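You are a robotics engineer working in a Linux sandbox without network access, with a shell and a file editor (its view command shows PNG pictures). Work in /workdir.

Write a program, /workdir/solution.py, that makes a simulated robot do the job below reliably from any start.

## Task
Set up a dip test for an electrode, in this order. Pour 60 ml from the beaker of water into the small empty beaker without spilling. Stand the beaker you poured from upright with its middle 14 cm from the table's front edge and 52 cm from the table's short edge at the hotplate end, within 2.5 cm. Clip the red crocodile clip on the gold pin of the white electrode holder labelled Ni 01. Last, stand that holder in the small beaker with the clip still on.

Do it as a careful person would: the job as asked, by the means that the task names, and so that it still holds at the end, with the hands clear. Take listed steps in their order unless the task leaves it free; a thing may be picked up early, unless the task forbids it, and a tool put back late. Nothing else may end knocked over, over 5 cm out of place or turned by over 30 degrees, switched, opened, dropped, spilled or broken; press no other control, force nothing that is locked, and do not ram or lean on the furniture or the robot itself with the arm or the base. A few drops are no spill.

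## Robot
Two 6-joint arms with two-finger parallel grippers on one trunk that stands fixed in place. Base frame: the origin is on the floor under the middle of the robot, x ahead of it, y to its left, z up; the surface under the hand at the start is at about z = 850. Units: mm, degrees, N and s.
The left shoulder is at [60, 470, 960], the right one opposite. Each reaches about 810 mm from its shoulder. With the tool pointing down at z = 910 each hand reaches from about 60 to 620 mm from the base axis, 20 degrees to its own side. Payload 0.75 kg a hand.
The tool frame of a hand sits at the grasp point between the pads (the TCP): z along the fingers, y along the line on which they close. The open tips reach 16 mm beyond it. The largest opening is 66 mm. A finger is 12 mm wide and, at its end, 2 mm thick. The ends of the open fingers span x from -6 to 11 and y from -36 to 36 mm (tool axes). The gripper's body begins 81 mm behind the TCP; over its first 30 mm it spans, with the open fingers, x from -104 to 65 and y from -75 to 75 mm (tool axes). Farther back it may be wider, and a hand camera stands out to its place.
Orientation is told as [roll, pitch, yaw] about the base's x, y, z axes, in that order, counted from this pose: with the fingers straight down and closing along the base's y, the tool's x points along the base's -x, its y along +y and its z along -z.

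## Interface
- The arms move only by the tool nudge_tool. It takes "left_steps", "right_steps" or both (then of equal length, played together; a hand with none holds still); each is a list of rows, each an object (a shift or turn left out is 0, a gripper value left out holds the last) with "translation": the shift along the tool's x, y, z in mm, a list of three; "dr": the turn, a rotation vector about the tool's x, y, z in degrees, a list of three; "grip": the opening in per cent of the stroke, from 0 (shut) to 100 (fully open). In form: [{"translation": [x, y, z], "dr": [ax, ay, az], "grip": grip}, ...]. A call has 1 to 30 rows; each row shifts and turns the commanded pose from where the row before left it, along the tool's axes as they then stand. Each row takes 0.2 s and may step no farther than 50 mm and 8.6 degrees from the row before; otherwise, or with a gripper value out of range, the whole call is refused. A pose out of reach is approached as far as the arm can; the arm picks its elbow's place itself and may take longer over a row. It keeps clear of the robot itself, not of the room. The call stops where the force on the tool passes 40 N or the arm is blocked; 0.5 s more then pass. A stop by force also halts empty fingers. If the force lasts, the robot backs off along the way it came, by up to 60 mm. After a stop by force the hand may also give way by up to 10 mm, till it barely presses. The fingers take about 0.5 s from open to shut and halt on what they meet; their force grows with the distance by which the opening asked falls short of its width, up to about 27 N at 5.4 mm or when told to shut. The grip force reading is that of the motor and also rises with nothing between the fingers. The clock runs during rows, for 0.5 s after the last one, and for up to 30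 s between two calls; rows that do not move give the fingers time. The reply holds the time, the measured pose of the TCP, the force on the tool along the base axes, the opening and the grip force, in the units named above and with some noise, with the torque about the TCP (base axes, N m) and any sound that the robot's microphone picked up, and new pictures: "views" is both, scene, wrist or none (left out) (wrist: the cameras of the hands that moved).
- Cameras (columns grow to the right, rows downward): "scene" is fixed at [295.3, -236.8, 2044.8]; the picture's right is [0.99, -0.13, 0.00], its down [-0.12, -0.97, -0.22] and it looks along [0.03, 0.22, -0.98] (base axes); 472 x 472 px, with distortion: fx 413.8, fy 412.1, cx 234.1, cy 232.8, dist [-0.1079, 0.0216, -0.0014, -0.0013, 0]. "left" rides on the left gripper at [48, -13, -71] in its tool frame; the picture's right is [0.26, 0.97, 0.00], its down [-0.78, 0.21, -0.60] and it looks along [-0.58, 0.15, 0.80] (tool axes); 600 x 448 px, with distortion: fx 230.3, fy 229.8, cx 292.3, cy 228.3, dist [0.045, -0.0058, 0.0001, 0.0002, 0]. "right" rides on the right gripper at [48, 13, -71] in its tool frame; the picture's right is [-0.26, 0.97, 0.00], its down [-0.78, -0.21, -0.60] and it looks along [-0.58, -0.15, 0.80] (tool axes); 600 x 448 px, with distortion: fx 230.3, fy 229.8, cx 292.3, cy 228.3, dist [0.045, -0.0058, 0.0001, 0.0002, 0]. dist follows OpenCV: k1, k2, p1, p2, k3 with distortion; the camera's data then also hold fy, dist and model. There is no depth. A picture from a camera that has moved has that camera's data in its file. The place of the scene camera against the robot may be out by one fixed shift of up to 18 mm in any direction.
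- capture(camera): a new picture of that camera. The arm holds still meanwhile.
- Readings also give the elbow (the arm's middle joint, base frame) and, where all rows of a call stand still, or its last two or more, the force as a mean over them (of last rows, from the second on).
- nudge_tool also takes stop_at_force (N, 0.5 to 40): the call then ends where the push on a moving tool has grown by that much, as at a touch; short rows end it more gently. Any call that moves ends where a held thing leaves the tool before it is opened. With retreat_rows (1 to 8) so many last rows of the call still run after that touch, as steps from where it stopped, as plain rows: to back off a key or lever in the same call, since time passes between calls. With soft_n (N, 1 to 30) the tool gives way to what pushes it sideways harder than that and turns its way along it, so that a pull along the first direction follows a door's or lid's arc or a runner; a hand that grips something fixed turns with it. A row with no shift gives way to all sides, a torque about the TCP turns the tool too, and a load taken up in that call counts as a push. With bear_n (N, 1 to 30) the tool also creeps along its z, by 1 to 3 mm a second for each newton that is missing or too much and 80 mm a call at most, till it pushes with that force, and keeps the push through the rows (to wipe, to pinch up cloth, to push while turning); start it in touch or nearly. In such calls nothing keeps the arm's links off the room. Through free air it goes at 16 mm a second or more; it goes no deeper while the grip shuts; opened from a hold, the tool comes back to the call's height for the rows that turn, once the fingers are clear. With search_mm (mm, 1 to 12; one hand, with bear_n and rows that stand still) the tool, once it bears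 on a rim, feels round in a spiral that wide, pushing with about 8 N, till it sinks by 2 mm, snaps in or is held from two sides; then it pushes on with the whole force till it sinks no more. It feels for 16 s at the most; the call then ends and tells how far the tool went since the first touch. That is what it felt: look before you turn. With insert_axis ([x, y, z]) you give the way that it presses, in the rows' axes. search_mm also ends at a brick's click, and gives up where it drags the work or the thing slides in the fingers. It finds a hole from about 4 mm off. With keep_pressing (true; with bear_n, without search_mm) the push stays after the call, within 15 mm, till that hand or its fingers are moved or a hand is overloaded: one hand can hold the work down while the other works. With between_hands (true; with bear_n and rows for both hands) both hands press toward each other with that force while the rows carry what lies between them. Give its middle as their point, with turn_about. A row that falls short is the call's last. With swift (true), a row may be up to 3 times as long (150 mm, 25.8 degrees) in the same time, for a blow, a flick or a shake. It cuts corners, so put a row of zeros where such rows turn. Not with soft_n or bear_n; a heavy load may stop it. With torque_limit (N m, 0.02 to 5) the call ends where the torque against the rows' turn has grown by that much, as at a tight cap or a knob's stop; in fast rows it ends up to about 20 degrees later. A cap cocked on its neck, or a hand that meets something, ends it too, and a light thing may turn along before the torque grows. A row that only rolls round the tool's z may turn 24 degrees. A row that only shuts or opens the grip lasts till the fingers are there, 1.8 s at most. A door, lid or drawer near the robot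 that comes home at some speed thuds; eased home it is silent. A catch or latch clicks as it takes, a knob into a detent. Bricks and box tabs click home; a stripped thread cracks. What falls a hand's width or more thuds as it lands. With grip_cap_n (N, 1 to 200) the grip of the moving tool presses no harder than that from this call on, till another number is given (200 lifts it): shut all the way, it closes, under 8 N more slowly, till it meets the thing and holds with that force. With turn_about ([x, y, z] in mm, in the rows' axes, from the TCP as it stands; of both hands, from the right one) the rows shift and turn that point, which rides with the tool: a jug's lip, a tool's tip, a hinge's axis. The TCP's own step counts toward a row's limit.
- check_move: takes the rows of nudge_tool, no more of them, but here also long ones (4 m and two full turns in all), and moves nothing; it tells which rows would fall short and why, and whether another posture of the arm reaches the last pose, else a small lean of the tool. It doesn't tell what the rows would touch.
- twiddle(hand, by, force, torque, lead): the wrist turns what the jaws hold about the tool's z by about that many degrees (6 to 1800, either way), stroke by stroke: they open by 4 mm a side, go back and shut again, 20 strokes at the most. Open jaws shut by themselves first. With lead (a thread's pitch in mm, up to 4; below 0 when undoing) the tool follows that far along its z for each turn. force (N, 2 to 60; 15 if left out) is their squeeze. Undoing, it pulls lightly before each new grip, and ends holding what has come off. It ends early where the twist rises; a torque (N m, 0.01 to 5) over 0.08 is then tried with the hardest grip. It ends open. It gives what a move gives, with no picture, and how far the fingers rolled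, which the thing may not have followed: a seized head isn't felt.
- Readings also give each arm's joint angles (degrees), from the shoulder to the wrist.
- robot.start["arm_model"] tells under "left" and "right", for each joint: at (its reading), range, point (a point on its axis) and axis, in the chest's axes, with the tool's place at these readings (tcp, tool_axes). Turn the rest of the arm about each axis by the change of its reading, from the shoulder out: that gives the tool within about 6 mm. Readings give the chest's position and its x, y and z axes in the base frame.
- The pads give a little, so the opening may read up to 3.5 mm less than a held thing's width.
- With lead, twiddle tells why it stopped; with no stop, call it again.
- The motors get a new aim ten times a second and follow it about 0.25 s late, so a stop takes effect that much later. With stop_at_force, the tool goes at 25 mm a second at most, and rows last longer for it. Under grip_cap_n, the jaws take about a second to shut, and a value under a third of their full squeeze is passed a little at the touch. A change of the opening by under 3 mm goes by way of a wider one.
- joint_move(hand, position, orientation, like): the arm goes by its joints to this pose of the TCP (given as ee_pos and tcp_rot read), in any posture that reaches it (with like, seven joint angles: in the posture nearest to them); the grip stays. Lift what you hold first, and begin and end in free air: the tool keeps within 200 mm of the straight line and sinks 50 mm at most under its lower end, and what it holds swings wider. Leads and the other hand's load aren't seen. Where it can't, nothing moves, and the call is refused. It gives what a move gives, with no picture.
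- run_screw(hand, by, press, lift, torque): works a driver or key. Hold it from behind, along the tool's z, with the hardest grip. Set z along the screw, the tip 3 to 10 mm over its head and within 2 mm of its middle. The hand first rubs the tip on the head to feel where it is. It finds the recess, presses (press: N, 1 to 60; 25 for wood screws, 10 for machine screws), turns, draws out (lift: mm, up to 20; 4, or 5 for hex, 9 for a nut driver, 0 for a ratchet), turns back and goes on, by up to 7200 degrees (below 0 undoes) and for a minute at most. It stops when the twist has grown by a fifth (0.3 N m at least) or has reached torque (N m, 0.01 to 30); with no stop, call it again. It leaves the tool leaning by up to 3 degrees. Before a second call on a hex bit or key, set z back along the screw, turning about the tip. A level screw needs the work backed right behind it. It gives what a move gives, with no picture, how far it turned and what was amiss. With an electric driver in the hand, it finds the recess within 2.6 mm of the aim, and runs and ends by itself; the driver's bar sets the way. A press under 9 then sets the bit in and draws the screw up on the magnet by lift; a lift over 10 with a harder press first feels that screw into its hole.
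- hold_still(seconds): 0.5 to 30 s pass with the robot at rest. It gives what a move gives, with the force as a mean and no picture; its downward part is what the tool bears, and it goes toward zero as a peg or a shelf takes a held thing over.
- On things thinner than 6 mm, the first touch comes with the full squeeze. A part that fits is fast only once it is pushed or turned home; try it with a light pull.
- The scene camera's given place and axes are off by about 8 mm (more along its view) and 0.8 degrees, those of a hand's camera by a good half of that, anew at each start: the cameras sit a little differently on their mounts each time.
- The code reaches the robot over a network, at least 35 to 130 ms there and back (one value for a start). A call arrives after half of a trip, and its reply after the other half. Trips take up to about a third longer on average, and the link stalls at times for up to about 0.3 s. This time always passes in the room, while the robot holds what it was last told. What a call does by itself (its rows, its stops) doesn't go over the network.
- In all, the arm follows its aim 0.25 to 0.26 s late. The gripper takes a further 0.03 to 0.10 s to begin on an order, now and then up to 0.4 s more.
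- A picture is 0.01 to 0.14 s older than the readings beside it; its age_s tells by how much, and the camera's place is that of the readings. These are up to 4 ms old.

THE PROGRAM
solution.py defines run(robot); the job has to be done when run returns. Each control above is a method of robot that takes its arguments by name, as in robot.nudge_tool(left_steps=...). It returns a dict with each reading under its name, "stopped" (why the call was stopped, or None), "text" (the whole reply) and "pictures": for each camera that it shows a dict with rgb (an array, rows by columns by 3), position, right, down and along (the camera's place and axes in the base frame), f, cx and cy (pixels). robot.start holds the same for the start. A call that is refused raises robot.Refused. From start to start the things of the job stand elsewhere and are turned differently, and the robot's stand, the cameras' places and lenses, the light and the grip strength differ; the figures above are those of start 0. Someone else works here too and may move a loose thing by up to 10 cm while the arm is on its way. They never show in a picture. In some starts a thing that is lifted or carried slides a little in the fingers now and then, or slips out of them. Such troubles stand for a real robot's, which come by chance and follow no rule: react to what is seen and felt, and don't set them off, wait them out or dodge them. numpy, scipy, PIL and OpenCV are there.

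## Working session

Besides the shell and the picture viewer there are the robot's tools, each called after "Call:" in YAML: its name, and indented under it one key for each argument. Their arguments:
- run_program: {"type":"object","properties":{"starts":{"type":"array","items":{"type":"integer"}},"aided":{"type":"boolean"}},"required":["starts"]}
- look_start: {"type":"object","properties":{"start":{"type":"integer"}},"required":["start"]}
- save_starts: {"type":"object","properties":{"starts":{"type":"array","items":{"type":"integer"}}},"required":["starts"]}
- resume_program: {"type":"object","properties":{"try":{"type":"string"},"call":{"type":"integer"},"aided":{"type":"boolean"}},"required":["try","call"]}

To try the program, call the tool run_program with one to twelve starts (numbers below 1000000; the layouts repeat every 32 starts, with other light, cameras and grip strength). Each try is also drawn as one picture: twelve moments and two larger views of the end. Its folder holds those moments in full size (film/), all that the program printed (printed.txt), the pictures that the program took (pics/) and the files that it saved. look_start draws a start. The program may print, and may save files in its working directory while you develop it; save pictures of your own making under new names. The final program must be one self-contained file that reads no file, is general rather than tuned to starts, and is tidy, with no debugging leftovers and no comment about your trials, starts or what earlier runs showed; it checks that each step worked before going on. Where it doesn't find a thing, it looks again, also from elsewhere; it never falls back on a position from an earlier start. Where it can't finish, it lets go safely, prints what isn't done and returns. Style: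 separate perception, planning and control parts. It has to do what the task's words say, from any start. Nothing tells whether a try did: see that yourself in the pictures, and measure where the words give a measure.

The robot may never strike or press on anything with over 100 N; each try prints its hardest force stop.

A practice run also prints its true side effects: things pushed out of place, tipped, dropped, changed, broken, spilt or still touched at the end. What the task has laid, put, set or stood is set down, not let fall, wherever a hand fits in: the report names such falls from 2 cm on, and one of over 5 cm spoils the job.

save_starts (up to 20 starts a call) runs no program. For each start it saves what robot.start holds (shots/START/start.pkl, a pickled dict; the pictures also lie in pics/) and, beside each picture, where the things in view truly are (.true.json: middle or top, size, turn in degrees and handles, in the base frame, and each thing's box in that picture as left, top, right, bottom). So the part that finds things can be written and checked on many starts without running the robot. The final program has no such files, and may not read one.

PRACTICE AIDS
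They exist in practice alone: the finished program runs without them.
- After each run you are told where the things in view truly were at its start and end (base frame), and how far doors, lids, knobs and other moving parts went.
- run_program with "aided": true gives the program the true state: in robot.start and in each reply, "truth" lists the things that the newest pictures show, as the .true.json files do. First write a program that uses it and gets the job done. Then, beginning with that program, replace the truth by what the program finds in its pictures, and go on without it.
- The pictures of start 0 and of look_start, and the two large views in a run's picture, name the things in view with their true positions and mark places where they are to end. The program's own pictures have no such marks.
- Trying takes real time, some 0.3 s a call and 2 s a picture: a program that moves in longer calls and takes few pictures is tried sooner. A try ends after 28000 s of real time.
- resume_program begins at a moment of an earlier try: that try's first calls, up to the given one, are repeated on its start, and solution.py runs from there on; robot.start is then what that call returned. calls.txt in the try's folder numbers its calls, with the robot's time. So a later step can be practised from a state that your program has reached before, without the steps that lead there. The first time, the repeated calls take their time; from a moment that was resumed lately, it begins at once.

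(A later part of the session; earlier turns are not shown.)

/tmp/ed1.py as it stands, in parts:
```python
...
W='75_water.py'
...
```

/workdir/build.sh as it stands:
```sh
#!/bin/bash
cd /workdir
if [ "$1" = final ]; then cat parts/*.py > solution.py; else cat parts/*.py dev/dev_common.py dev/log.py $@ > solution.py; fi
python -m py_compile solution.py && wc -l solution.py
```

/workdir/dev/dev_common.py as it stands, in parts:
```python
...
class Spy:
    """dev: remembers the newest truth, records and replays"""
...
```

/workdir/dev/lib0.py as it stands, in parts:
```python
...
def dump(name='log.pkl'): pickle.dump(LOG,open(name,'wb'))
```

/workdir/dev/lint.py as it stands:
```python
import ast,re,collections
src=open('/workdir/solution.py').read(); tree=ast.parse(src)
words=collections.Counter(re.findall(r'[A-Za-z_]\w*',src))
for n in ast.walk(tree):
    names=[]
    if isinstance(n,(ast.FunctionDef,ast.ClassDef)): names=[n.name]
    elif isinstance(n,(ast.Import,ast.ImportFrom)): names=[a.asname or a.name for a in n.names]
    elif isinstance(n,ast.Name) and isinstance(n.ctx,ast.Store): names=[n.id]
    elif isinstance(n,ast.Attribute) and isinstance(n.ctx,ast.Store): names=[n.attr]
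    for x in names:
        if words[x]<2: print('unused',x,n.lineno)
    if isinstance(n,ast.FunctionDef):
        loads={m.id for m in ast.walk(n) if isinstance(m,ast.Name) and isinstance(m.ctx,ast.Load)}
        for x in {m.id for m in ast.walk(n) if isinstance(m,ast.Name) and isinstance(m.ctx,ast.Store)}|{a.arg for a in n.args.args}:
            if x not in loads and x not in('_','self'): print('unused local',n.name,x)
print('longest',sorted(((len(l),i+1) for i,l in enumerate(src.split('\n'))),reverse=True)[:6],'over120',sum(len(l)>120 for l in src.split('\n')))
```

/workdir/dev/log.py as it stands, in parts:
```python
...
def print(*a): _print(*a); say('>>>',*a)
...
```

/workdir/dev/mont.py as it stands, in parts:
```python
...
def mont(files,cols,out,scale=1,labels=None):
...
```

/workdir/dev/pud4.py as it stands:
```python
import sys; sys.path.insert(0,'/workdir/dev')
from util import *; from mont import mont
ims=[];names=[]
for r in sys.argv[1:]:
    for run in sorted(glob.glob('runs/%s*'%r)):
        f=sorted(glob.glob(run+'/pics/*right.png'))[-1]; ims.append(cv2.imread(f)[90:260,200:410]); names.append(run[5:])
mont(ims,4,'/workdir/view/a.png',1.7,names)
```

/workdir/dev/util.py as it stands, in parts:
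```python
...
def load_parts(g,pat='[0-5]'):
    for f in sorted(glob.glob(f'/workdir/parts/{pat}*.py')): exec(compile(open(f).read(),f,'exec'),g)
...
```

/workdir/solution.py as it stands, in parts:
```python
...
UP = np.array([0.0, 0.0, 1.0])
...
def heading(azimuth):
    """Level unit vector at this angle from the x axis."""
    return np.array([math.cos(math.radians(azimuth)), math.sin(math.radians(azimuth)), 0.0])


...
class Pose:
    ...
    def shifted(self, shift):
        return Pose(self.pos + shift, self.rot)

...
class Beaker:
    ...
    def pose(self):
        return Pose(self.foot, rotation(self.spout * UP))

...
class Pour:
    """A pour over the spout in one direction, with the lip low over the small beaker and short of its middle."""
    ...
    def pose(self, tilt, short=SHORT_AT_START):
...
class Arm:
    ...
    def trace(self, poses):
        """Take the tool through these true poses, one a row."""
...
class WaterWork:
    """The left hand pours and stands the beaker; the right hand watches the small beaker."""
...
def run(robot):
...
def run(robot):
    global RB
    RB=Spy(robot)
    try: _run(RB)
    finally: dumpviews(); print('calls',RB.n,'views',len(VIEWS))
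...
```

View /workdir/view/a.png

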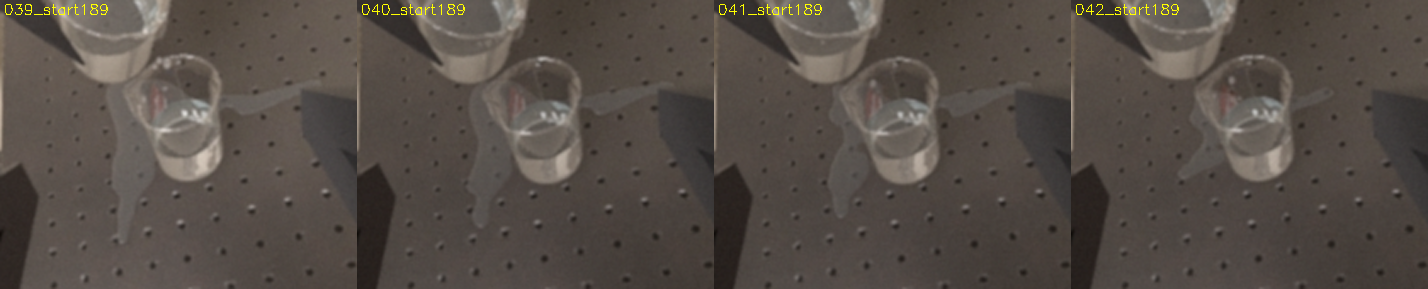

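```bash
cd /workdir && python - <<'EOF'
import pickle,cv2,numpy as np,glob,sys
sys.path.insert(0,'dev'); from mont import mont
for r in ('034_start189','040_start189'):
  R=pickle.load(open(f'/workdir/runs/{r}/rec.pkl','rb'))
  print(r,R[78][1]['text'][:700].replace('\n',' | '))
ims=[];names=[]
for r,i in (('034_start189',80),('040_start189',80),('036_start222',75),('038_start222',75)):
  R=pickle.load(open(f'/workdir/runs/{r}/rec.pkl','rb'))
  ims.append(cv2.imdecode(R[i][1]['pictures']['right']['rgb'],1)[60:280,180:420,::-1].copy()); names.append(r)
mont(ims,4,'/workdir/view/a.png',1.5,names)
EOF
ls runs/040_start189/pics; cat runs/040_start189/calls.txt | tail -6; cat runs/040_start189/log.txt | tail -8 | cut -c1-160; grep -n "^\[7[4-8]\]" runs/034_start189/log.txt | cut -c1-160
```

```text
034_start189 t: 143.3 | left_ee_pos: [372.5, 144.3, 943.1] | left_tcp_rot: [2.5, -27.9, -62.3] | left_wrist_force: [10.3, -10.9, -3.1] | left_moment: [0.27, 0.15, -0.08] | left_grip_width: 59.1 | left_grasp_force: 33.0 | left_joint angles: [43.4, 6.0, 0.0, 110.2, 10.7, 37.0, -25.4] | left_elbow: [126.2, 408.1, 1251.9] | right_ee_pos: [396.6, -34.0, 1028.7] | right_tcp_rot: [0.4, 57.7, -89.2] | right_wrist_force: [-2.2, -1.7, 1.0] | right_moment: [-0.04, -0.01, 0.08] | right_grip_width: 66.0 | right_grasp_force: 0.1 | right_joint angles: [38.4, 17.2, 0.0, 91.0, 62.6, 48.6, 93.5] | right_elbow: [174.0, -379.9, 1229.0] | left joints allow a turn about the tool's z of: [150.0, -200.0] | chest position: [-0.1, 0.1, 960.0] | chest axes: [[1.0, 0.0
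040_start189 t: 168.7 | left_ee_pos: [373.0, 144.2, 943.3] | left_tcp_rot: [2.6, -27.9, -62.5] | left_wrist_force: [10.6, -10.9, -3.3] | left_moment: [0.24, 0.15, -0.12] | left_grip_width: 59.1 | left_grasp_force: 33.3 | left_joint angles: [43.4, 6.1, 0.0, 110.1, 10.5, 37.0, -25.4] | left_elbow: [126.0, 407.9, 1252.0] | right_ee_pos: [396.8, -33.5, 1027.5] | right_tcp_rot: [0.1, 57.6, -89.4] | right_wrist_force: [-1.1, -1.3, 0.2] | right_moment: [-0.03, -0.06, 0.05] | right_grip_width: 66.0 | right_grasp_force: 0.0 | right_joint angles: [38.4, 17.3, 0.0, 90.9, 62.6, 48.6, 93.5] | right_elbow: [175.0, -379.1, 1228.8] | left joints allow a turn about the tool's z of: [150.0, -200.0] | chest position: [-0.1, 0.1, 960.0] | chest axes: [[1.0, 0.0
097_right.json
097_right.png
100_right.json
100_right.png
101_right.json
101_right.png
75 138.7 s nudge_tool
76 139.5 s nudge_tool
77 139.5 s capture
78 168.7 s nudge_tool
79 168.8 s capture
80 169.0 s capture
[66] plan_pour_from_hand 0.1s [('dir', -60, 'hold', np.float64(38.0), 0)]
[68]   refit carry_to_pour/watched_small/small_stays v30 holes 178 0.42 by [0.1 1.5] err [ 0.6  1.9 -0.5] tilt 0.0/0 az 154/155.0
[70]   hold tip/follow_hold/check_hold v32 holes [38, 173] 0.35 err [-1.2  1.2 -0. ] tilt 0.6/1 az -59/-57.0 
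[74]   hold tip/follow_hold/check_hold v34 holes [39, 173] 0.34 err [0.2 1.4 0.4] tilt 27.5/28 az -60/-58.0 
[77] >>> ------ live from here
[77]   refit tip/check_small/small_stays v35 holes 177 0.44 by [0.2 1.5] err [ 0.7  1.9 -0.5] tilt 0.0/0 az 154/155.0
[80]   water small beaker v37 58.1 tilt 32
[80] >>> calls 80 views 38
38:[74]   hold tip/follow_hold/check_hold v34 holes [39, 173] 0.34 err [0.2 1.4 0.4] tilt 27.5/28 az -60/-58.0 
39:[77]   refit tip/check_small/small_stays v35 holes 177 0.44 by [0.2 1.5] err [ 0.7  1.9 -0.5] tilt 0.0/0 az 154/155.0
```

View /workdir/view/a.png

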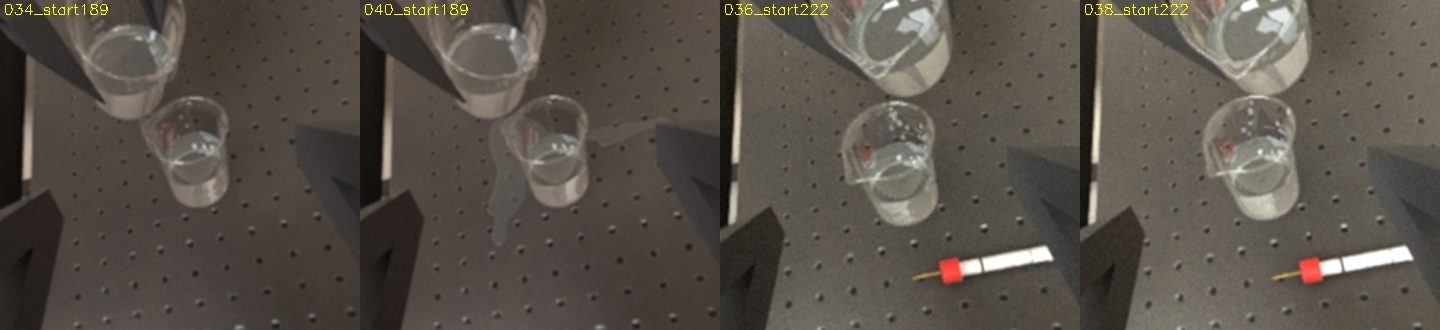

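```bash
cd /workdir && cat > dev/rows.py <<'EOF'
"""offline: replay a run up to a call, cache the state, and write a tiny solution.py which sends a gush variant"""
import sys,os,copy; sys.path.insert(0,'/workdir/dev')
from util import *
os.chdir('/tmp')
load_parts(globals(),'[0-9]')
exec(open('/workdir/dev/dev_common.py').read())
class Done(BaseException): pass
class Fake:
    class Refused(Exception): pass
def state(name,call):
    global REPLAY
    f='/tmp/st_%s_%d.pkl'%(name,call)
    if not os.path.exists(f):
        REPLAY=(name,call); rb=Spy(Fake); W=[]
        init=WaterWork.__init__
        WaterWork.__init__=lambda s,b:(init(s,b),W.append(s))[0]
        g=Pour.gush
        def stop(s,top):
            if rb.n<call: return g(s,top)
            a=W[0].arm; a.robot=None; a.reply=None; a.first_snapshot=None; pickle.dump((a,s,top,rb.n),open(f,'wb')); raise Done
        Pour.gush=stop
        try: run(rb)
        except Done: pass
        Pour.gush=g; WaterWork.__init__=init
    return pickle.load(open(f,'rb'))
def rows_for(arm,poses):
    out=[]
    class Rb:
        Refused=Fake.Refused
        def nudge_tool(s,left_steps): out.extend(left_steps); raise Done
    arm=copy.deepcopy(arm); arm.robot=Rb()
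    try: arm.trace(poses)
    except Done: pass
    return out
def write(rows,wait=0,pre=()):
    open('/workdir/solution.py','w').write('import time\ndef run(robot):\n    time.sleep(%r)\n    for rows in %r: robot.nudge_tool(left_steps=rows)\n    robot.capture(camera="right")\n'%(wait,[*pre,rows]))
def variant(p,top,n=4,dshort=0,dz=0,step=5.5):
    off=dz*UP-dshort*heading(p.direction)
    forth=[p.pose(t) for t in np.arange(top,p.ready_tilt,-step)[::-1]]
    hold=[p.pose(top,s) for s in np.linspace(p.SHORT_AT_START,p.SHORT_AT_END,n+1)[1:]]
    back=[p.pose(t,p.SHORT_AT_END).shifted(min(5.0,2.5*row)*UP) for row,t in enumerate(np.arange(top-7,p.ready_tilt-2,-7.0),1)]
    return [x.shifted(off) for x in forth+hold+back]
if __name__=='__main__':
    arm,p,top,n=state(sys.argv[1],int(sys.argv[2])); wait=0
    poses=eval(sys.argv[3]); r=rows_for(arm,poses); write(r,float(sys.argv[4])); print(n,top,p.ready_tilt,len(poses),len(r))
EOF
python dev/rows.py 034_start189 77 "variant(p,top)" 0.2
```

```text
Could not pour 60 ml into the small beaker: the small beaker didn't stay in its place.
------ live from here
77 59.673441763667356 27.376070618418844 14 15
```

Call:
resume_program:
  try: "034_start189"
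  call: 77

```text
start 189: the program ran to its end; ended at 143 s after 2 calls; force stops 0; side effects: rinse beaker is still touched; picture: runs/043_start189/film.png
truly, at the start (base frame, mm): rinse beaker middle [494.0, 177.0, 892.0], turned -49.0 degrees; small beaker middle [449.0, 68.0, 886.0], turned 153.0 degrees; optical table front edge top [375.0, 80.0, 850.0], turned -90.0 degrees; red crocodile clip middle [521.0, -171.0, 855.0], turned 0.0 degrees; electrode holder middle [441.0, -90.0, 856.0], turned -90.0 degrees
truly, at the end (base frame, mm): rinse beaker middle [375.0, 144.0, 945.0], turned -57.0 degrees; small beaker middle [404.0, 92.0, 886.0], turned 155.0 degrees; optical table front edge top [375.0, 80.0, 850.0], turned -90.0 degrees; red crocodile clip middle [521.0, -171.0, 855.0], turned 0.0 degrees; electrode holder middle [441.0, -90.0, 856.0], turned -90.0 degrees; paper strip middle [698.0, -18.0, 850.0], its own corners [[669.0, 254.0, 850.0], [668.0, -291.0, 850.0], [726.0, -291.0, 850.0], [727.0, 254.0, 850.0]], 100% lying open; red lead middle [595.0, -362.0, 852.0]
```

```bash
cd /workdir && python dev/rows.py 034_start189 77 "variant(p,top)" 1.55
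```

```text
77 59.673441763667356 27.376070618418844 14 15
```

Call:
resume_program:
  try: "034_start189"
  call: 77

```text
start 189: the program ran to its end; ended at 145 s after 2 calls; force stops 0; side effects: rinse beaker is still touched; picture: runs/044_start189/film.png
truly, at the start (base frame, mm): rinse beaker middle [494.0, 177.0, 892.0], turned -49.0 degrees; small beaker middle [449.0, 68.0, 886.0], turned 153.0 degrees; optical table front edge top [375.0, 80.0, 850.0], turned -90.0 degrees; red crocodile clip middle [521.0, -171.0, 855.0], turned 0.0 degrees; electrode holder middle [441.0, -90.0, 856.0], turned -90.0 degrees
truly, at the end (base frame, mm): rinse beaker middle [376.0, 145.0, 945.0], turned -57.0 degrees; small beaker middle [404.0, 92.0, 886.0], turned 155.0 degrees; optical table front edge top [375.0, 80.0, 850.0], turned -90.0 degrees; red crocodile clip middle [521.0, -171.0, 855.0], turned 0.0 degrees; electrode holder middle [441.0, -90.0, 856.0], turned -90.0 degrees; paper strip middle [698.0, -18.0, 850.0], its own corners [[669.0, 254.0, 850.0], [668.0, -291.0, 850.0], [726.0, -291.0, 850.0], [727.0, 254.0, 850.0]], 100% lying open; red lead middle [595.0, -362.0, 852.0]
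```

```bash
cd /workdir && python dev/rows.py 034_start189 77 "variant(p,top)" 6
```

```text
77 59.673441763667356 27.376070618418844 14 15
```

Call:
resume_program:
  try: "034_start189"
  call: 77

```text
start 189: the program ran to its end; ended at 149 s after 2 calls; force stops 0; side effects: rinse beaker is still touched; picture: runs/045_start189/film.png
truly, at the start (base frame, mm): rinse beaker middle [494.0, 177.0, 892.0], turned -49.0 degrees; small beaker middle [449.0, 68.0, 886.0], turned 153.0 degrees; optical table front edge top [375.0, 80.0, 850.0], turned -90.0 degrees; red crocodile clip middle [521.0, -171.0, 855.0], turned 0.0 degrees; electrode holder middle [441.0, -90.0, 856.0], turned -90.0 degrees
truly, at the end (base frame, mm): rinse beaker middle [375.0, 144.0, 945.0], turned -57.0 degrees; small beaker middle [404.0, 93.0, 886.0], turned 155.0 degrees; optical table front edge top [375.0, 80.0, 850.0], turned -90.0 degrees; red crocodile clip middle [521.0, -171.0, 855.0], turned 0.0 degrees; electrode holder middle [441.0, -90.0, 856.0], turned -90.0 degrees; paper strip middle [698.0, -18.0, 850.0], its own corners [[669.0, 254.0, 850.0], [668.0, -291.0, 850.0], [726.0, -291.0, 850.0], [727.0, 254.0, 850.0]], 100% lying open; red lead middle [595.0, -362.0, 852.0]
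```

```bash
cd /workdir && python dev/pud4.py 043 044 045
```

```text
(no output)
```

View /workdir/view/a.png

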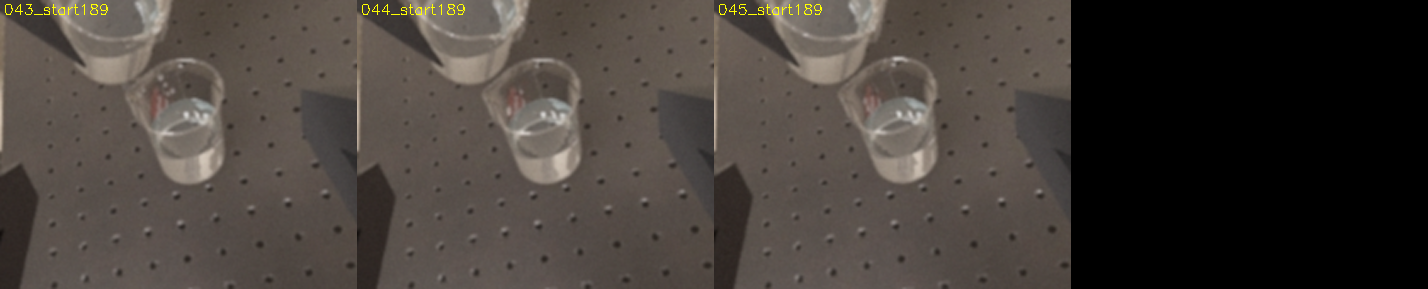

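```bash
cd /workdir && ./build.sh final && python dev/lint.py; wc -l solution.py; sed -n 1,420p solution.py
```

```text
2263 solution.py
unused __matmul__ 98
longest [(130, 2121), (130, 1319), (130, 1285), (129, 1536), (129, 857), (128, 1279)] over120 35
2263 solution.py
"""Set up a dip test for an electrode with two arms.

The left hand pours the water and stands the beaker at its place; the right hand
watches the water level, clips the lead on the holder and stands the holder in
the small beaker. The arms' readings are only roughly true, so each hand is
calibrated against the table's hole lattice and against its own fingertips.

Lengths are in mm and angles in degrees. Places are told in the table frame: the
base frame, shifted by less than a hole pitch so that the holes lie on its lattice.
"""
import math
from contextlib import suppress
from dataclasses import dataclass, replace
from functools import cached_property
from itertools import groupby

import cv2
import numpy as np
from scipy import ndimage
from scipy.optimize import least_squares
from scipy.spatial import ConvexHull, cKDTree
from scipy.spatial.transform import Rotation

TABLE_Z = 850.0
HOLE_PITCH = 25.0
BARE_DEPTH = 470.0
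EQUIPMENT_HEIGHT = 200.0
STROKE = 66.0
UP = np.array([0.0, 0.0, 1.0])
TOOL_DOWN = np.diag([-1.0, 1.0, -1.0])


class Failure(Exception):
    """A step of the job could not be done."""


# ================================================================= geometry

def rotation(vector):
    """Rotation matrix of a rotation vector in degrees."""
    return cv2.Rodrigues(np.radians(np.asarray(vector, float)))[0]


def rotation_vector(matrix):
    return Rotation.from_matrix(matrix).as_rotvec(degrees=True)


def from_rpy(rpy):
    return Rotation.from_euler("xyz", rpy, degrees=True).as_matrix() @ TOOL_DOWN


def to_rpy(matrix):
    return Rotation.from_matrix(matrix @ TOOL_DOWN).as_euler("xyz", degrees=True)


def norm(vector):
    return float(np.linalg.norm(vector))


def unit(vector):
    return np.asarray(vector, float) / norm(vector)


def heading(azimuth):
    """Level unit vector at this angle from the x axis."""
    return np.array([math.cos(math.radians(azimuth)), math.sin(math.radians(azimuth)), 0.0])


def azimuth_of(vector):
    return math.degrees(math.atan2(vector[1], vector[0]))


def wrap(angle):
    return (angle + 180.0) % 360.0 - 180.0


def at_height(point, height):
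    """The point this high above the table, over the given one."""
    return np.array([point[0], point[1], TABLE_Z + height])


def tool_rotation(azimuth, lean=0.0):
    """Fingers down, then leaning this far toward the azimuth; they close across it."""
    return rotation([0, 0, azimuth]) @ rotation([0, -lean, 0]) @ TOOL_DOWN


@dataclass
class Pose:
    pos: np.ndarray
    rot: np.ndarray

    def apply(self, points):
        return np.asarray(points, float) @ self.rot.T + self.pos

    def local(self, points):
        return (np.asarray(points, float) - self.pos) @ self.rot

    def __matmul__(self, other):
        return Pose(self.apply(other.pos), self.rot @ other.rot)

    def inverse(self):
        return Pose(-self.pos @ self.rot, self.rot.T)

    def shifted(self, shift):
        return Pose(self.pos + shift, self.rot)

    def turned(self, vector, about):
        turn = rotation(vector)
        return Pose(about + turn @ (self.pos - about), turn @ self.rot)

    def toward(self, other, share):
        turn = rotation_vector(other.rot @ self.rot.T)
        return Pose(self.pos + share * (other.pos - self.pos), rotation(share * turn) @ self.rot)

    def gap(self, other):
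        """Distance and angle to another pose."""
        return norm(other.pos - self.pos), norm(rotation_vector(other.rot @ self.rot.T))


def whole_steps(shift):
    """The step of the hole lattice that is nearest to a shift."""
    return np.append(np.round(np.asarray(shift)[:2] / HOLE_PITCH) * HOLE_PITCH, 0.0)


class Chain:
    """Kinematics of one arm as its motors read it, in the base frame."""

    def __init__(self, start, side):
        model = start["arm_model"][side]
        self.used = [i for i, axis in enumerate(model["axis"]) if norm(axis) > 0.5]
        self.range = np.array(model["range"])[self.used]
        _, shoulder, elbow, _, wrist, _ = np.array(model["point"])[self.used]
        sense = round(model["axis"][0][2])
        swing, rise = np.array(model["at"])[self.used[:2]] * [sense, 1]
        self.upper = rotation([0, -rise, 0]) @ rotation([0, 0, -swing]) @ (elbow - shoulder) * [1, 0, 1]
        self.forearm, self.hand = norm(wrist - elbow), norm(model["tcp"] - wrist)
        self.shoulder = shoulder + start["chest position"]
        self.senses = np.array([sense, 1, 1, sense, 1, sense])

    def links(self, q):
        """The tool's pose, and a point and the axis of each joint."""
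        axes = np.eye(3)[[2, 1, 1, 2, 1, 2]] * self.senses[:, None]
        points = np.array([0 * UP, 0 * UP, self.upper, self.forearm * UP, 0 * UP, 0 * UP])
        rot, point = np.eye(3), self.shoulder
        for i, angle in enumerate(q):
            turn = rotation(axes[i] * angle)
            point = points[i] = point + rot @ points[i]
            axes[i], rot = rot @ axes[i], rot @ turn
        return Pose(point + self.hand * rot[:, 2], rot), points, axes

    def forward(self, q):
        return self.links(q)[0]

    def inverse(self, pose):
        """The postures, elbow up, that give this pose: one for each bend of the wrist."""
        wrist = pose.pos - self.hand * pose.rot[:, 2] - self.shoulder
        span, upper = norm(wrist), norm(self.upper)
        if not 60 < span < upper + self.forearm:
            return []
        line = math.degrees(math.acos(wrist[2] / span))
        below = math.degrees(math.acos((span ** 2 + upper ** 2 - self.forearm ** 2) / (2 * span * upper)))
        beyond = math.degrees(math.acos((span ** 2 + self.forearm ** 2 - upper ** 2) / (2 * span * self.forearm)))
        swing, rise = azimuth_of(wrist), line - below - azimuth_of(self.upper[::-2])
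        rest = rotation([0, -line - beyond, 0]) @ rotation([0, 0, -swing]) @ pose.rot
        bend = math.degrees(math.acos(np.clip(rest[2, 2], -1, 1)))
        return [self.senses * [swing, rise, line + beyond - rise, azimuth_of(way * rest[:, 2]),
                               way * bend, azimuth_of(way * rest[2] * [-1, 1, 1])] for way in (1, -1)]

    def room(self, q):
        """How far the posture stays within the joints' ranges."""
        return min((q - self.range[:, 0]).min(), (self.range[:, 1] - q).min())


def nearest(postures, q):
    return min(postures, key=lambda posture: abs(posture - q).sum(), default=None)


class Calibration:
    """How a hand truly lies for given readings: joint offsets, camera mount and table shift."""

    SPREAD = np.array([0.7, 0.5, 0.6, 2.2, 1.4, 2.6, 5, 5, 5, 0.3, 0.3, 0.3, 6, 6, 4])

    def __init__(self, chain, mount):
        self.chain, self.nominal_mount = chain, mount
        self.values, self.expected, self.spread = np.zeros(15), np.zeros(15), self.SPREAD.copy()
        self.sightings = []
        self.base_shift, self.leftover = np.zeros(3), np.zeros(6)

    def mount(self, values=None):
        values = self.values if values is None else values
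        return Pose(self.nominal_mount.pos + values[6:9], rotation(values[9:12]) @ self.nominal_mount.rot)

    def modelled(self, q, values):
        return self.chain.forward(q + values[:6]).shifted(values[12:])

    def tool(self, q):
        """The tool's true pose at these readings."""
        pose = self.modelled(q, self.values)
        return Pose(pose.pos + self.leftover[:3], rotation(self.leftover[3:]) @ pose.rot)

    def postures(self, pose):
        """The joint readings at which the tool truly has this pose."""
        plain = Pose(pose.pos - self.leftover[:3] - self.values[12:], rotation(-self.leftover[3:]) @ pose.rot)
        postures = [q - self.values[:6] for q in self.chain.inverse(plain)]
        return [q for q in postures if self.chain.room(q) > 1]

    def misfit(self, q, camera, values):
        seen, modelled = camera @ self.mount(values).inverse(), self.modelled(q, values)
        return np.concatenate([seen.pos - modelled.pos, rotation_vector(seen.rot @ modelled.rot.T)])

    def begin(self, mount_shift, sightings):
        """Fit readings to camera poses that are each known only up to whole lattice steps.

        The TCP lies near where it is read, which settles the steps. Returns the settled poses."""
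        self.values[6:9], self.spread[6:9] = mount_shift, 0.1
        offsets = np.array([self.misfit(q, camera, self.values)[:3] for q, camera in sightings])
        phase = np.angle(np.exp(2j * np.pi * offsets[:, :2] / HOLE_PITCH).sum(0))
        shift = np.append(phase * HOLE_PITCH / (2 * np.pi), 0.0)
        self.sightings = [(q, camera.shifted(whole_steps(shift - offset))) for (q, camera), offset in zip(sightings, offsets)]
        self.values[12:] = self.base_shift = shift
        self.expected = self.values.copy()
        self.refit()
        return [camera for _, camera in self.sightings]

    def add(self, q, camera, lasting=True):
        """Take in a true camera pose; with a load in the hand it only corrects the present posture."""
        if lasting:
            self.sightings = self.sightings[:8] + self.sightings[8:][-7:] + [(q, camera)]
            self.refit()
        self.leftover = self.misfit(q, camera, self.values)

    def shift_table(self, shift):
        self.values[12:] += shift
        self.expected[12:] += shift
        self.base_shift = self.base_shift + shift
        self.sightings = [(q, camera.shifted(shift)) for q, camera in self.sightings]

    def refit(self):
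        def residuals(values):
            misfits = np.array([self.misfit(q, camera, values) for q, camera in self.sightings])
            return np.concatenate([(misfits / [0.7, 0.7, 0.9, 0.15, 0.15, 0.15]).ravel(),
                                   (values - self.expected) / self.spread])

        self.values = least_squares(residuals, self.values, x_scale=self.spread, max_nfev=4).x

# =============================================================== perception

class View:
    """A picture with its lens and the camera's pose."""

    def __init__(self, picture):
        self.rgb = np.ascontiguousarray(picture["rgb"])
        axes = np.column_stack([picture["right"], picture["down"], picture["along"]])
        self.pose = Pose(np.array(picture["position"], float), Rotation.from_matrix(axes).as_matrix())
        self.focal = np.array([picture["f"], picture.get("fy", picture["f"])], float)
        self.centre = np.array([picture["cx"], picture["cy"]], float)
        self.dist = np.array(picture.get("dist", np.zeros(5)), float)
        self.grey = cv2.cvtColor(self.rgb, cv2.COLOR_RGB2GRAY).astype(np.float32)
        self.free = np.ones(self.grey.shape, np.uint8)
        red, green, blue = np.moveaxis(self.rgb.astype(np.float32), 2, 0)
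        self.channels = {"light": np.log(self.grey + 15), "red": (red - (green + blue) / 2) / (red + 40)}
        self.fields = {}
        self.holes = np.empty((0, 2))

    def pixels_of(self, local):
        """Pixels of points in the camera's own frame; far outside for those it can't see."""
        depth = np.maximum(local[..., 2], 1e-6)
        x, y = local[..., 0] / depth, local[..., 1] / depth
        unseen = x * x + y * y > 3.2
        r2 = np.minimum(x * x + y * y, 3.2)
        k1, k2, p1, p2, k3 = self.dist
        gain = 1 + r2 * (k1 + r2 * (k2 + r2 * k3))
        bent = np.stack([x * gain + 2 * p1 * x * y + p2 * (r2 + 2 * x * x),
                         y * gain + p1 * (r2 + 2 * y * y) + 2 * p2 * x * y], -1)
        return np.where(unseen[..., None], -1000.0, bent * self.focal + self.centre)

    def project(self, points):
        return self.pixels_of(self.pose.local(points))

    def local_rays(self, pixels):
        lens = np.array([[self.focal[0], 0, self.centre[0]], [0, self.focal[1], self.centre[1]], [0, 0, 1]])
        flat = cv2.undistortPointsIter(np.asarray(pixels, float).reshape(-1, 1, 2), lens, self.dist,
                                       None, None, (cv2.TERM_CRITERIA_COUNT, 20, 0))[:, 0]
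        return np.column_stack([flat, np.ones(len(flat))])

    def rays(self, pixels):
        return self.local_rays(pixels) @ self.pose.rot.T

    def on_level(self, pixels, height):
        """Where the rays through these pixels meet the level plane this high above the table."""
        rays = self.rays(pixels)
        reach = (TABLE_Z + height - self.pose.pos[2]) / np.minimum(rays[:, 2], -1e-3)
        return self.pose.pos + rays * reach[:, None]

    def sees(self, points):
        """Which points lie in the picture and clear of the camera's own fingers."""
        return pick(self.free, self.project(points), cv2.INTER_NEAREST, cv2.BORDER_CONSTANT) > 0

    def sample(self, image, points):
        return pick(image, self.project(points))

    def edges(self, channel, sigma):
        if (channel, sigma) not in self.fields:
            self.fields[channel, sigma] = edge_field(self.channels[channel], sigma)
        return self.fields[channel, sigma]


def pick(image, pixels, how=cv2.INTER_LINEAR, border=cv2.BORDER_REPLICATE):
    """Values of an image at an array of pixels of any shape."""
    flat = pixels.reshape(-1, 2).astype(np.float32)
    padded = np.resize(flat, (math.ceil(len(flat) / 512), 512, 2))
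    values = cv2.remap(image, padded, None, how, borderMode=border).reshape(-1, *image.shape[2:])
    return values[:len(flat)].reshape(pixels.shape[:-1] + image.shape[2:])


def blurred(image, sigma):
    return cv2.GaussianBlur(image, (0, 0), sigma)


def edge_field(image, sigma):
    """Products xx, xy and yy of the image's slopes, spread over about sigma pixels."""
    down, across = np.gradient(blurred(image, 0.55 + 0.25 * sigma))
    return blurred(np.dstack([across * across, across * down, down * down]), sigma)


def level_patch(centre, half, step, height):
    """Points of a level square above the table: rows along x, columns along y."""
    ticks = np.arange(-half, half + step / 2, step)
    x, y = np.meshgrid(centre[0] + ticks, centre[1] + ticks, indexing="ij")
    return np.stack([x, y, np.full_like(x, TABLE_Z + height)], -1)


# ---- the hole lattice

def find_holes(view):
    """Pixels of the dark dots that look like the table's holes, and their contrast."""
    patch = level_patch(view.pose.pos, np.clip(2.6 * (view.pose.pos[2] - TABLE_Z), 240, 380), 1.0, 0)
    pixels = view.project(patch)
    top = pick(blurred(view.grey, 0.6), pixels)
    seen = pick(view.free, pixels, cv2.INTER_NEAREST, cv2.BORDER_CONSTANT)
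    ground = cv2.medianBlur(top.astype(np.uint8), 15).astype(np.float32)
    dark = blurred(np.clip((ground - top) / (ground + 8), 0, 1), 1.5)
    peak = (dark == cv2.dilate(dark, np.ones((13, 13)))) & (dark > 0.07) & (dark > 3.2 * cv2.blur(dark, (17, 17)))
    rows, cols = np.nonzero(peak & (cv2.erode(seen, np.ones((11, 11)), borderValue=0) > 0))
    if len(rows) == 0:
        return np.empty((0, 2)), np.empty(0)
    offsets = np.arange(-4, 5)
    windows = dark[rows[:, None, None] + offsets[:, None], cols[:, None, None] + offsets]
    weights = np.maximum(windows - 0.5 * dark[rows, cols][:, None, None], 0)
    points = patch[rows, cols]
    points[:, :2] += np.column_stack([weights.sum(2) @ offsets, weights.sum(1) @ offsets]) / weights.sum((1, 2))[:, None]
    return view.project(points), dark[rows, cols]


def table_spots(rays, camera):
    world = rays @ camera.rot.T
    return camera.pos[:2] + world[:, :2] * ((TABLE_Z - camera.pos[2]) / np.minimum(world[:, 2], -1e-3))[:, None]


def improve_camera(rays, nodes, camera, prior):
    """One step toward the camera pose that puts the rays on these points of the table."""
    spots = table_spots(rays, camera)
    arms = np.column_stack([spots, np.full(len(spots), TABLE_Z)]) - camera.pos
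    slide = np.zeros((len(rays), 2, 3))
    slide[:, 0, 0] = slide[:, 1, 1] = 1
    slide[:, :, 2] = -arms[:, :2] / arms[:, 2:]
    jac = np.concatenate([slide, slide @ np.radians(np.stack([np.cross(a, arms) for a in np.eye(3)], -1))], 2)
    miss = spots - nodes
    sigma = 0.4 + (arms ** 2).sum(1) / abs(arms[:, 2]) / 600
    weight = 1 / np.sqrt(sigma ** 2 + (miss ** 2).sum(1) / 2)
    tie = np.array([0.01, 0.01, 0.1, 0.2, 0.2, 0.2])
    off = np.concatenate([camera.pos - prior.pos, rotation_vector(camera.rot @ prior.rot.T)])
    change = -np.linalg.lstsq(np.vstack([(jac * weight[:, None, None]).reshape(-1, 6), np.diag(tie)]),
                              np.concatenate([(miss * weight[:, None]).ravel(), off * tie]), rcond=None)[0]
    return Pose(camera.pos + change[:3], rotation(change[3:]) @ camera.rot)


def grow_lattice(rays, seed, camera):
    """Match the dots to the lattice outward from one of them: the camera's pose and the matched dots."""
    camera = prior = camera.shifted(-np.append(table_spots(rays, camera)[seed], 0))
    for radius, slack in ((42, 5.5), (62, 4.5), (90, 4), (130, 3.5), (200, 3), (700, 3), (700, 2.5)):
        spots = table_spots(rays, camera)
        nodes = np.round(spots / HOLE_PITCH) * HOLE_PITCH
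        good = (np.linalg.norm(spots - nodes, axis=1) < slack) & (np.linalg.norm(spots, axis=1) < radius)
        if good.sum() < 4:
            return camera, np.zeros(len(rays), bool)
        for _ in range(2):
            camera = improve_camera(rays[good], nodes[good], camera, prior)
    return camera, np.linalg.norm(table_spots(rays, camera) - nodes, axis=1) < 1.5


def pose_over_lattice(view):
    """The camera's pose that fits the holes, nearest to the view's own, and the pixels of these holes."""
    pixels, contrast = find_holes(view)
    if len(pixels) < 12:
        return None, pixels[:0]
    rays = view.local_rays(pixels)
    spots = table_spots(rays, view.pose)
    gaps = abs(spots[:, None] - spots[None])
    long, short = gaps.max(2), gaps.min(2)
    neighbours = ((abs(long - HOLE_PITCH) < 4.5) & ((short < 4.5) | (abs(short - HOLE_PITCH) < 4.5))).sum(1)
    fits = [grow_lattice(rays, seed, view.pose) for seed in np.argsort(-(neighbours + contrast))[:5]]
    camera, matched = max(fits, key=lambda fit: fit[1].sum())
    if matched.sum() < max(14, 0.25 * len(pixels)):
        return None, pixels[:0]
    return camera.shifted(whole_steps(view.pose.pos - camera.pos)), pixels[matched]


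def table_edge(views, outward):
    """How far along a level direction the table ends: at the first clear line beyond its last holes."""
    holes = [view.on_level(view.holes, 0) for view in views if len(view.holes)]
    holes = np.vstack([spots[cKDTree(spots).query(spots, k=3)[0][:, 2] < 1.15 * HOLE_PITCH] for spots in holes])
    rows, counts = np.unique(np.round(holes @ outward / HOLE_PITCH), return_counts=True)
    last = rows[counts >= 3].max() * HOLE_PITCH
    along = np.cross(UP, outward)
    span = holes[holes @ outward > last - 2.5 * HOLE_PITCH] @ along
    offsets = last + np.arange(10.0, 80.0)
    strip = offsets[:, None, None] * outward + np.arange(span.min(), span.max(), 3.0)[:, None] * along + TABLE_Z * UP
    steps = seen = 0
    for view in views:
```

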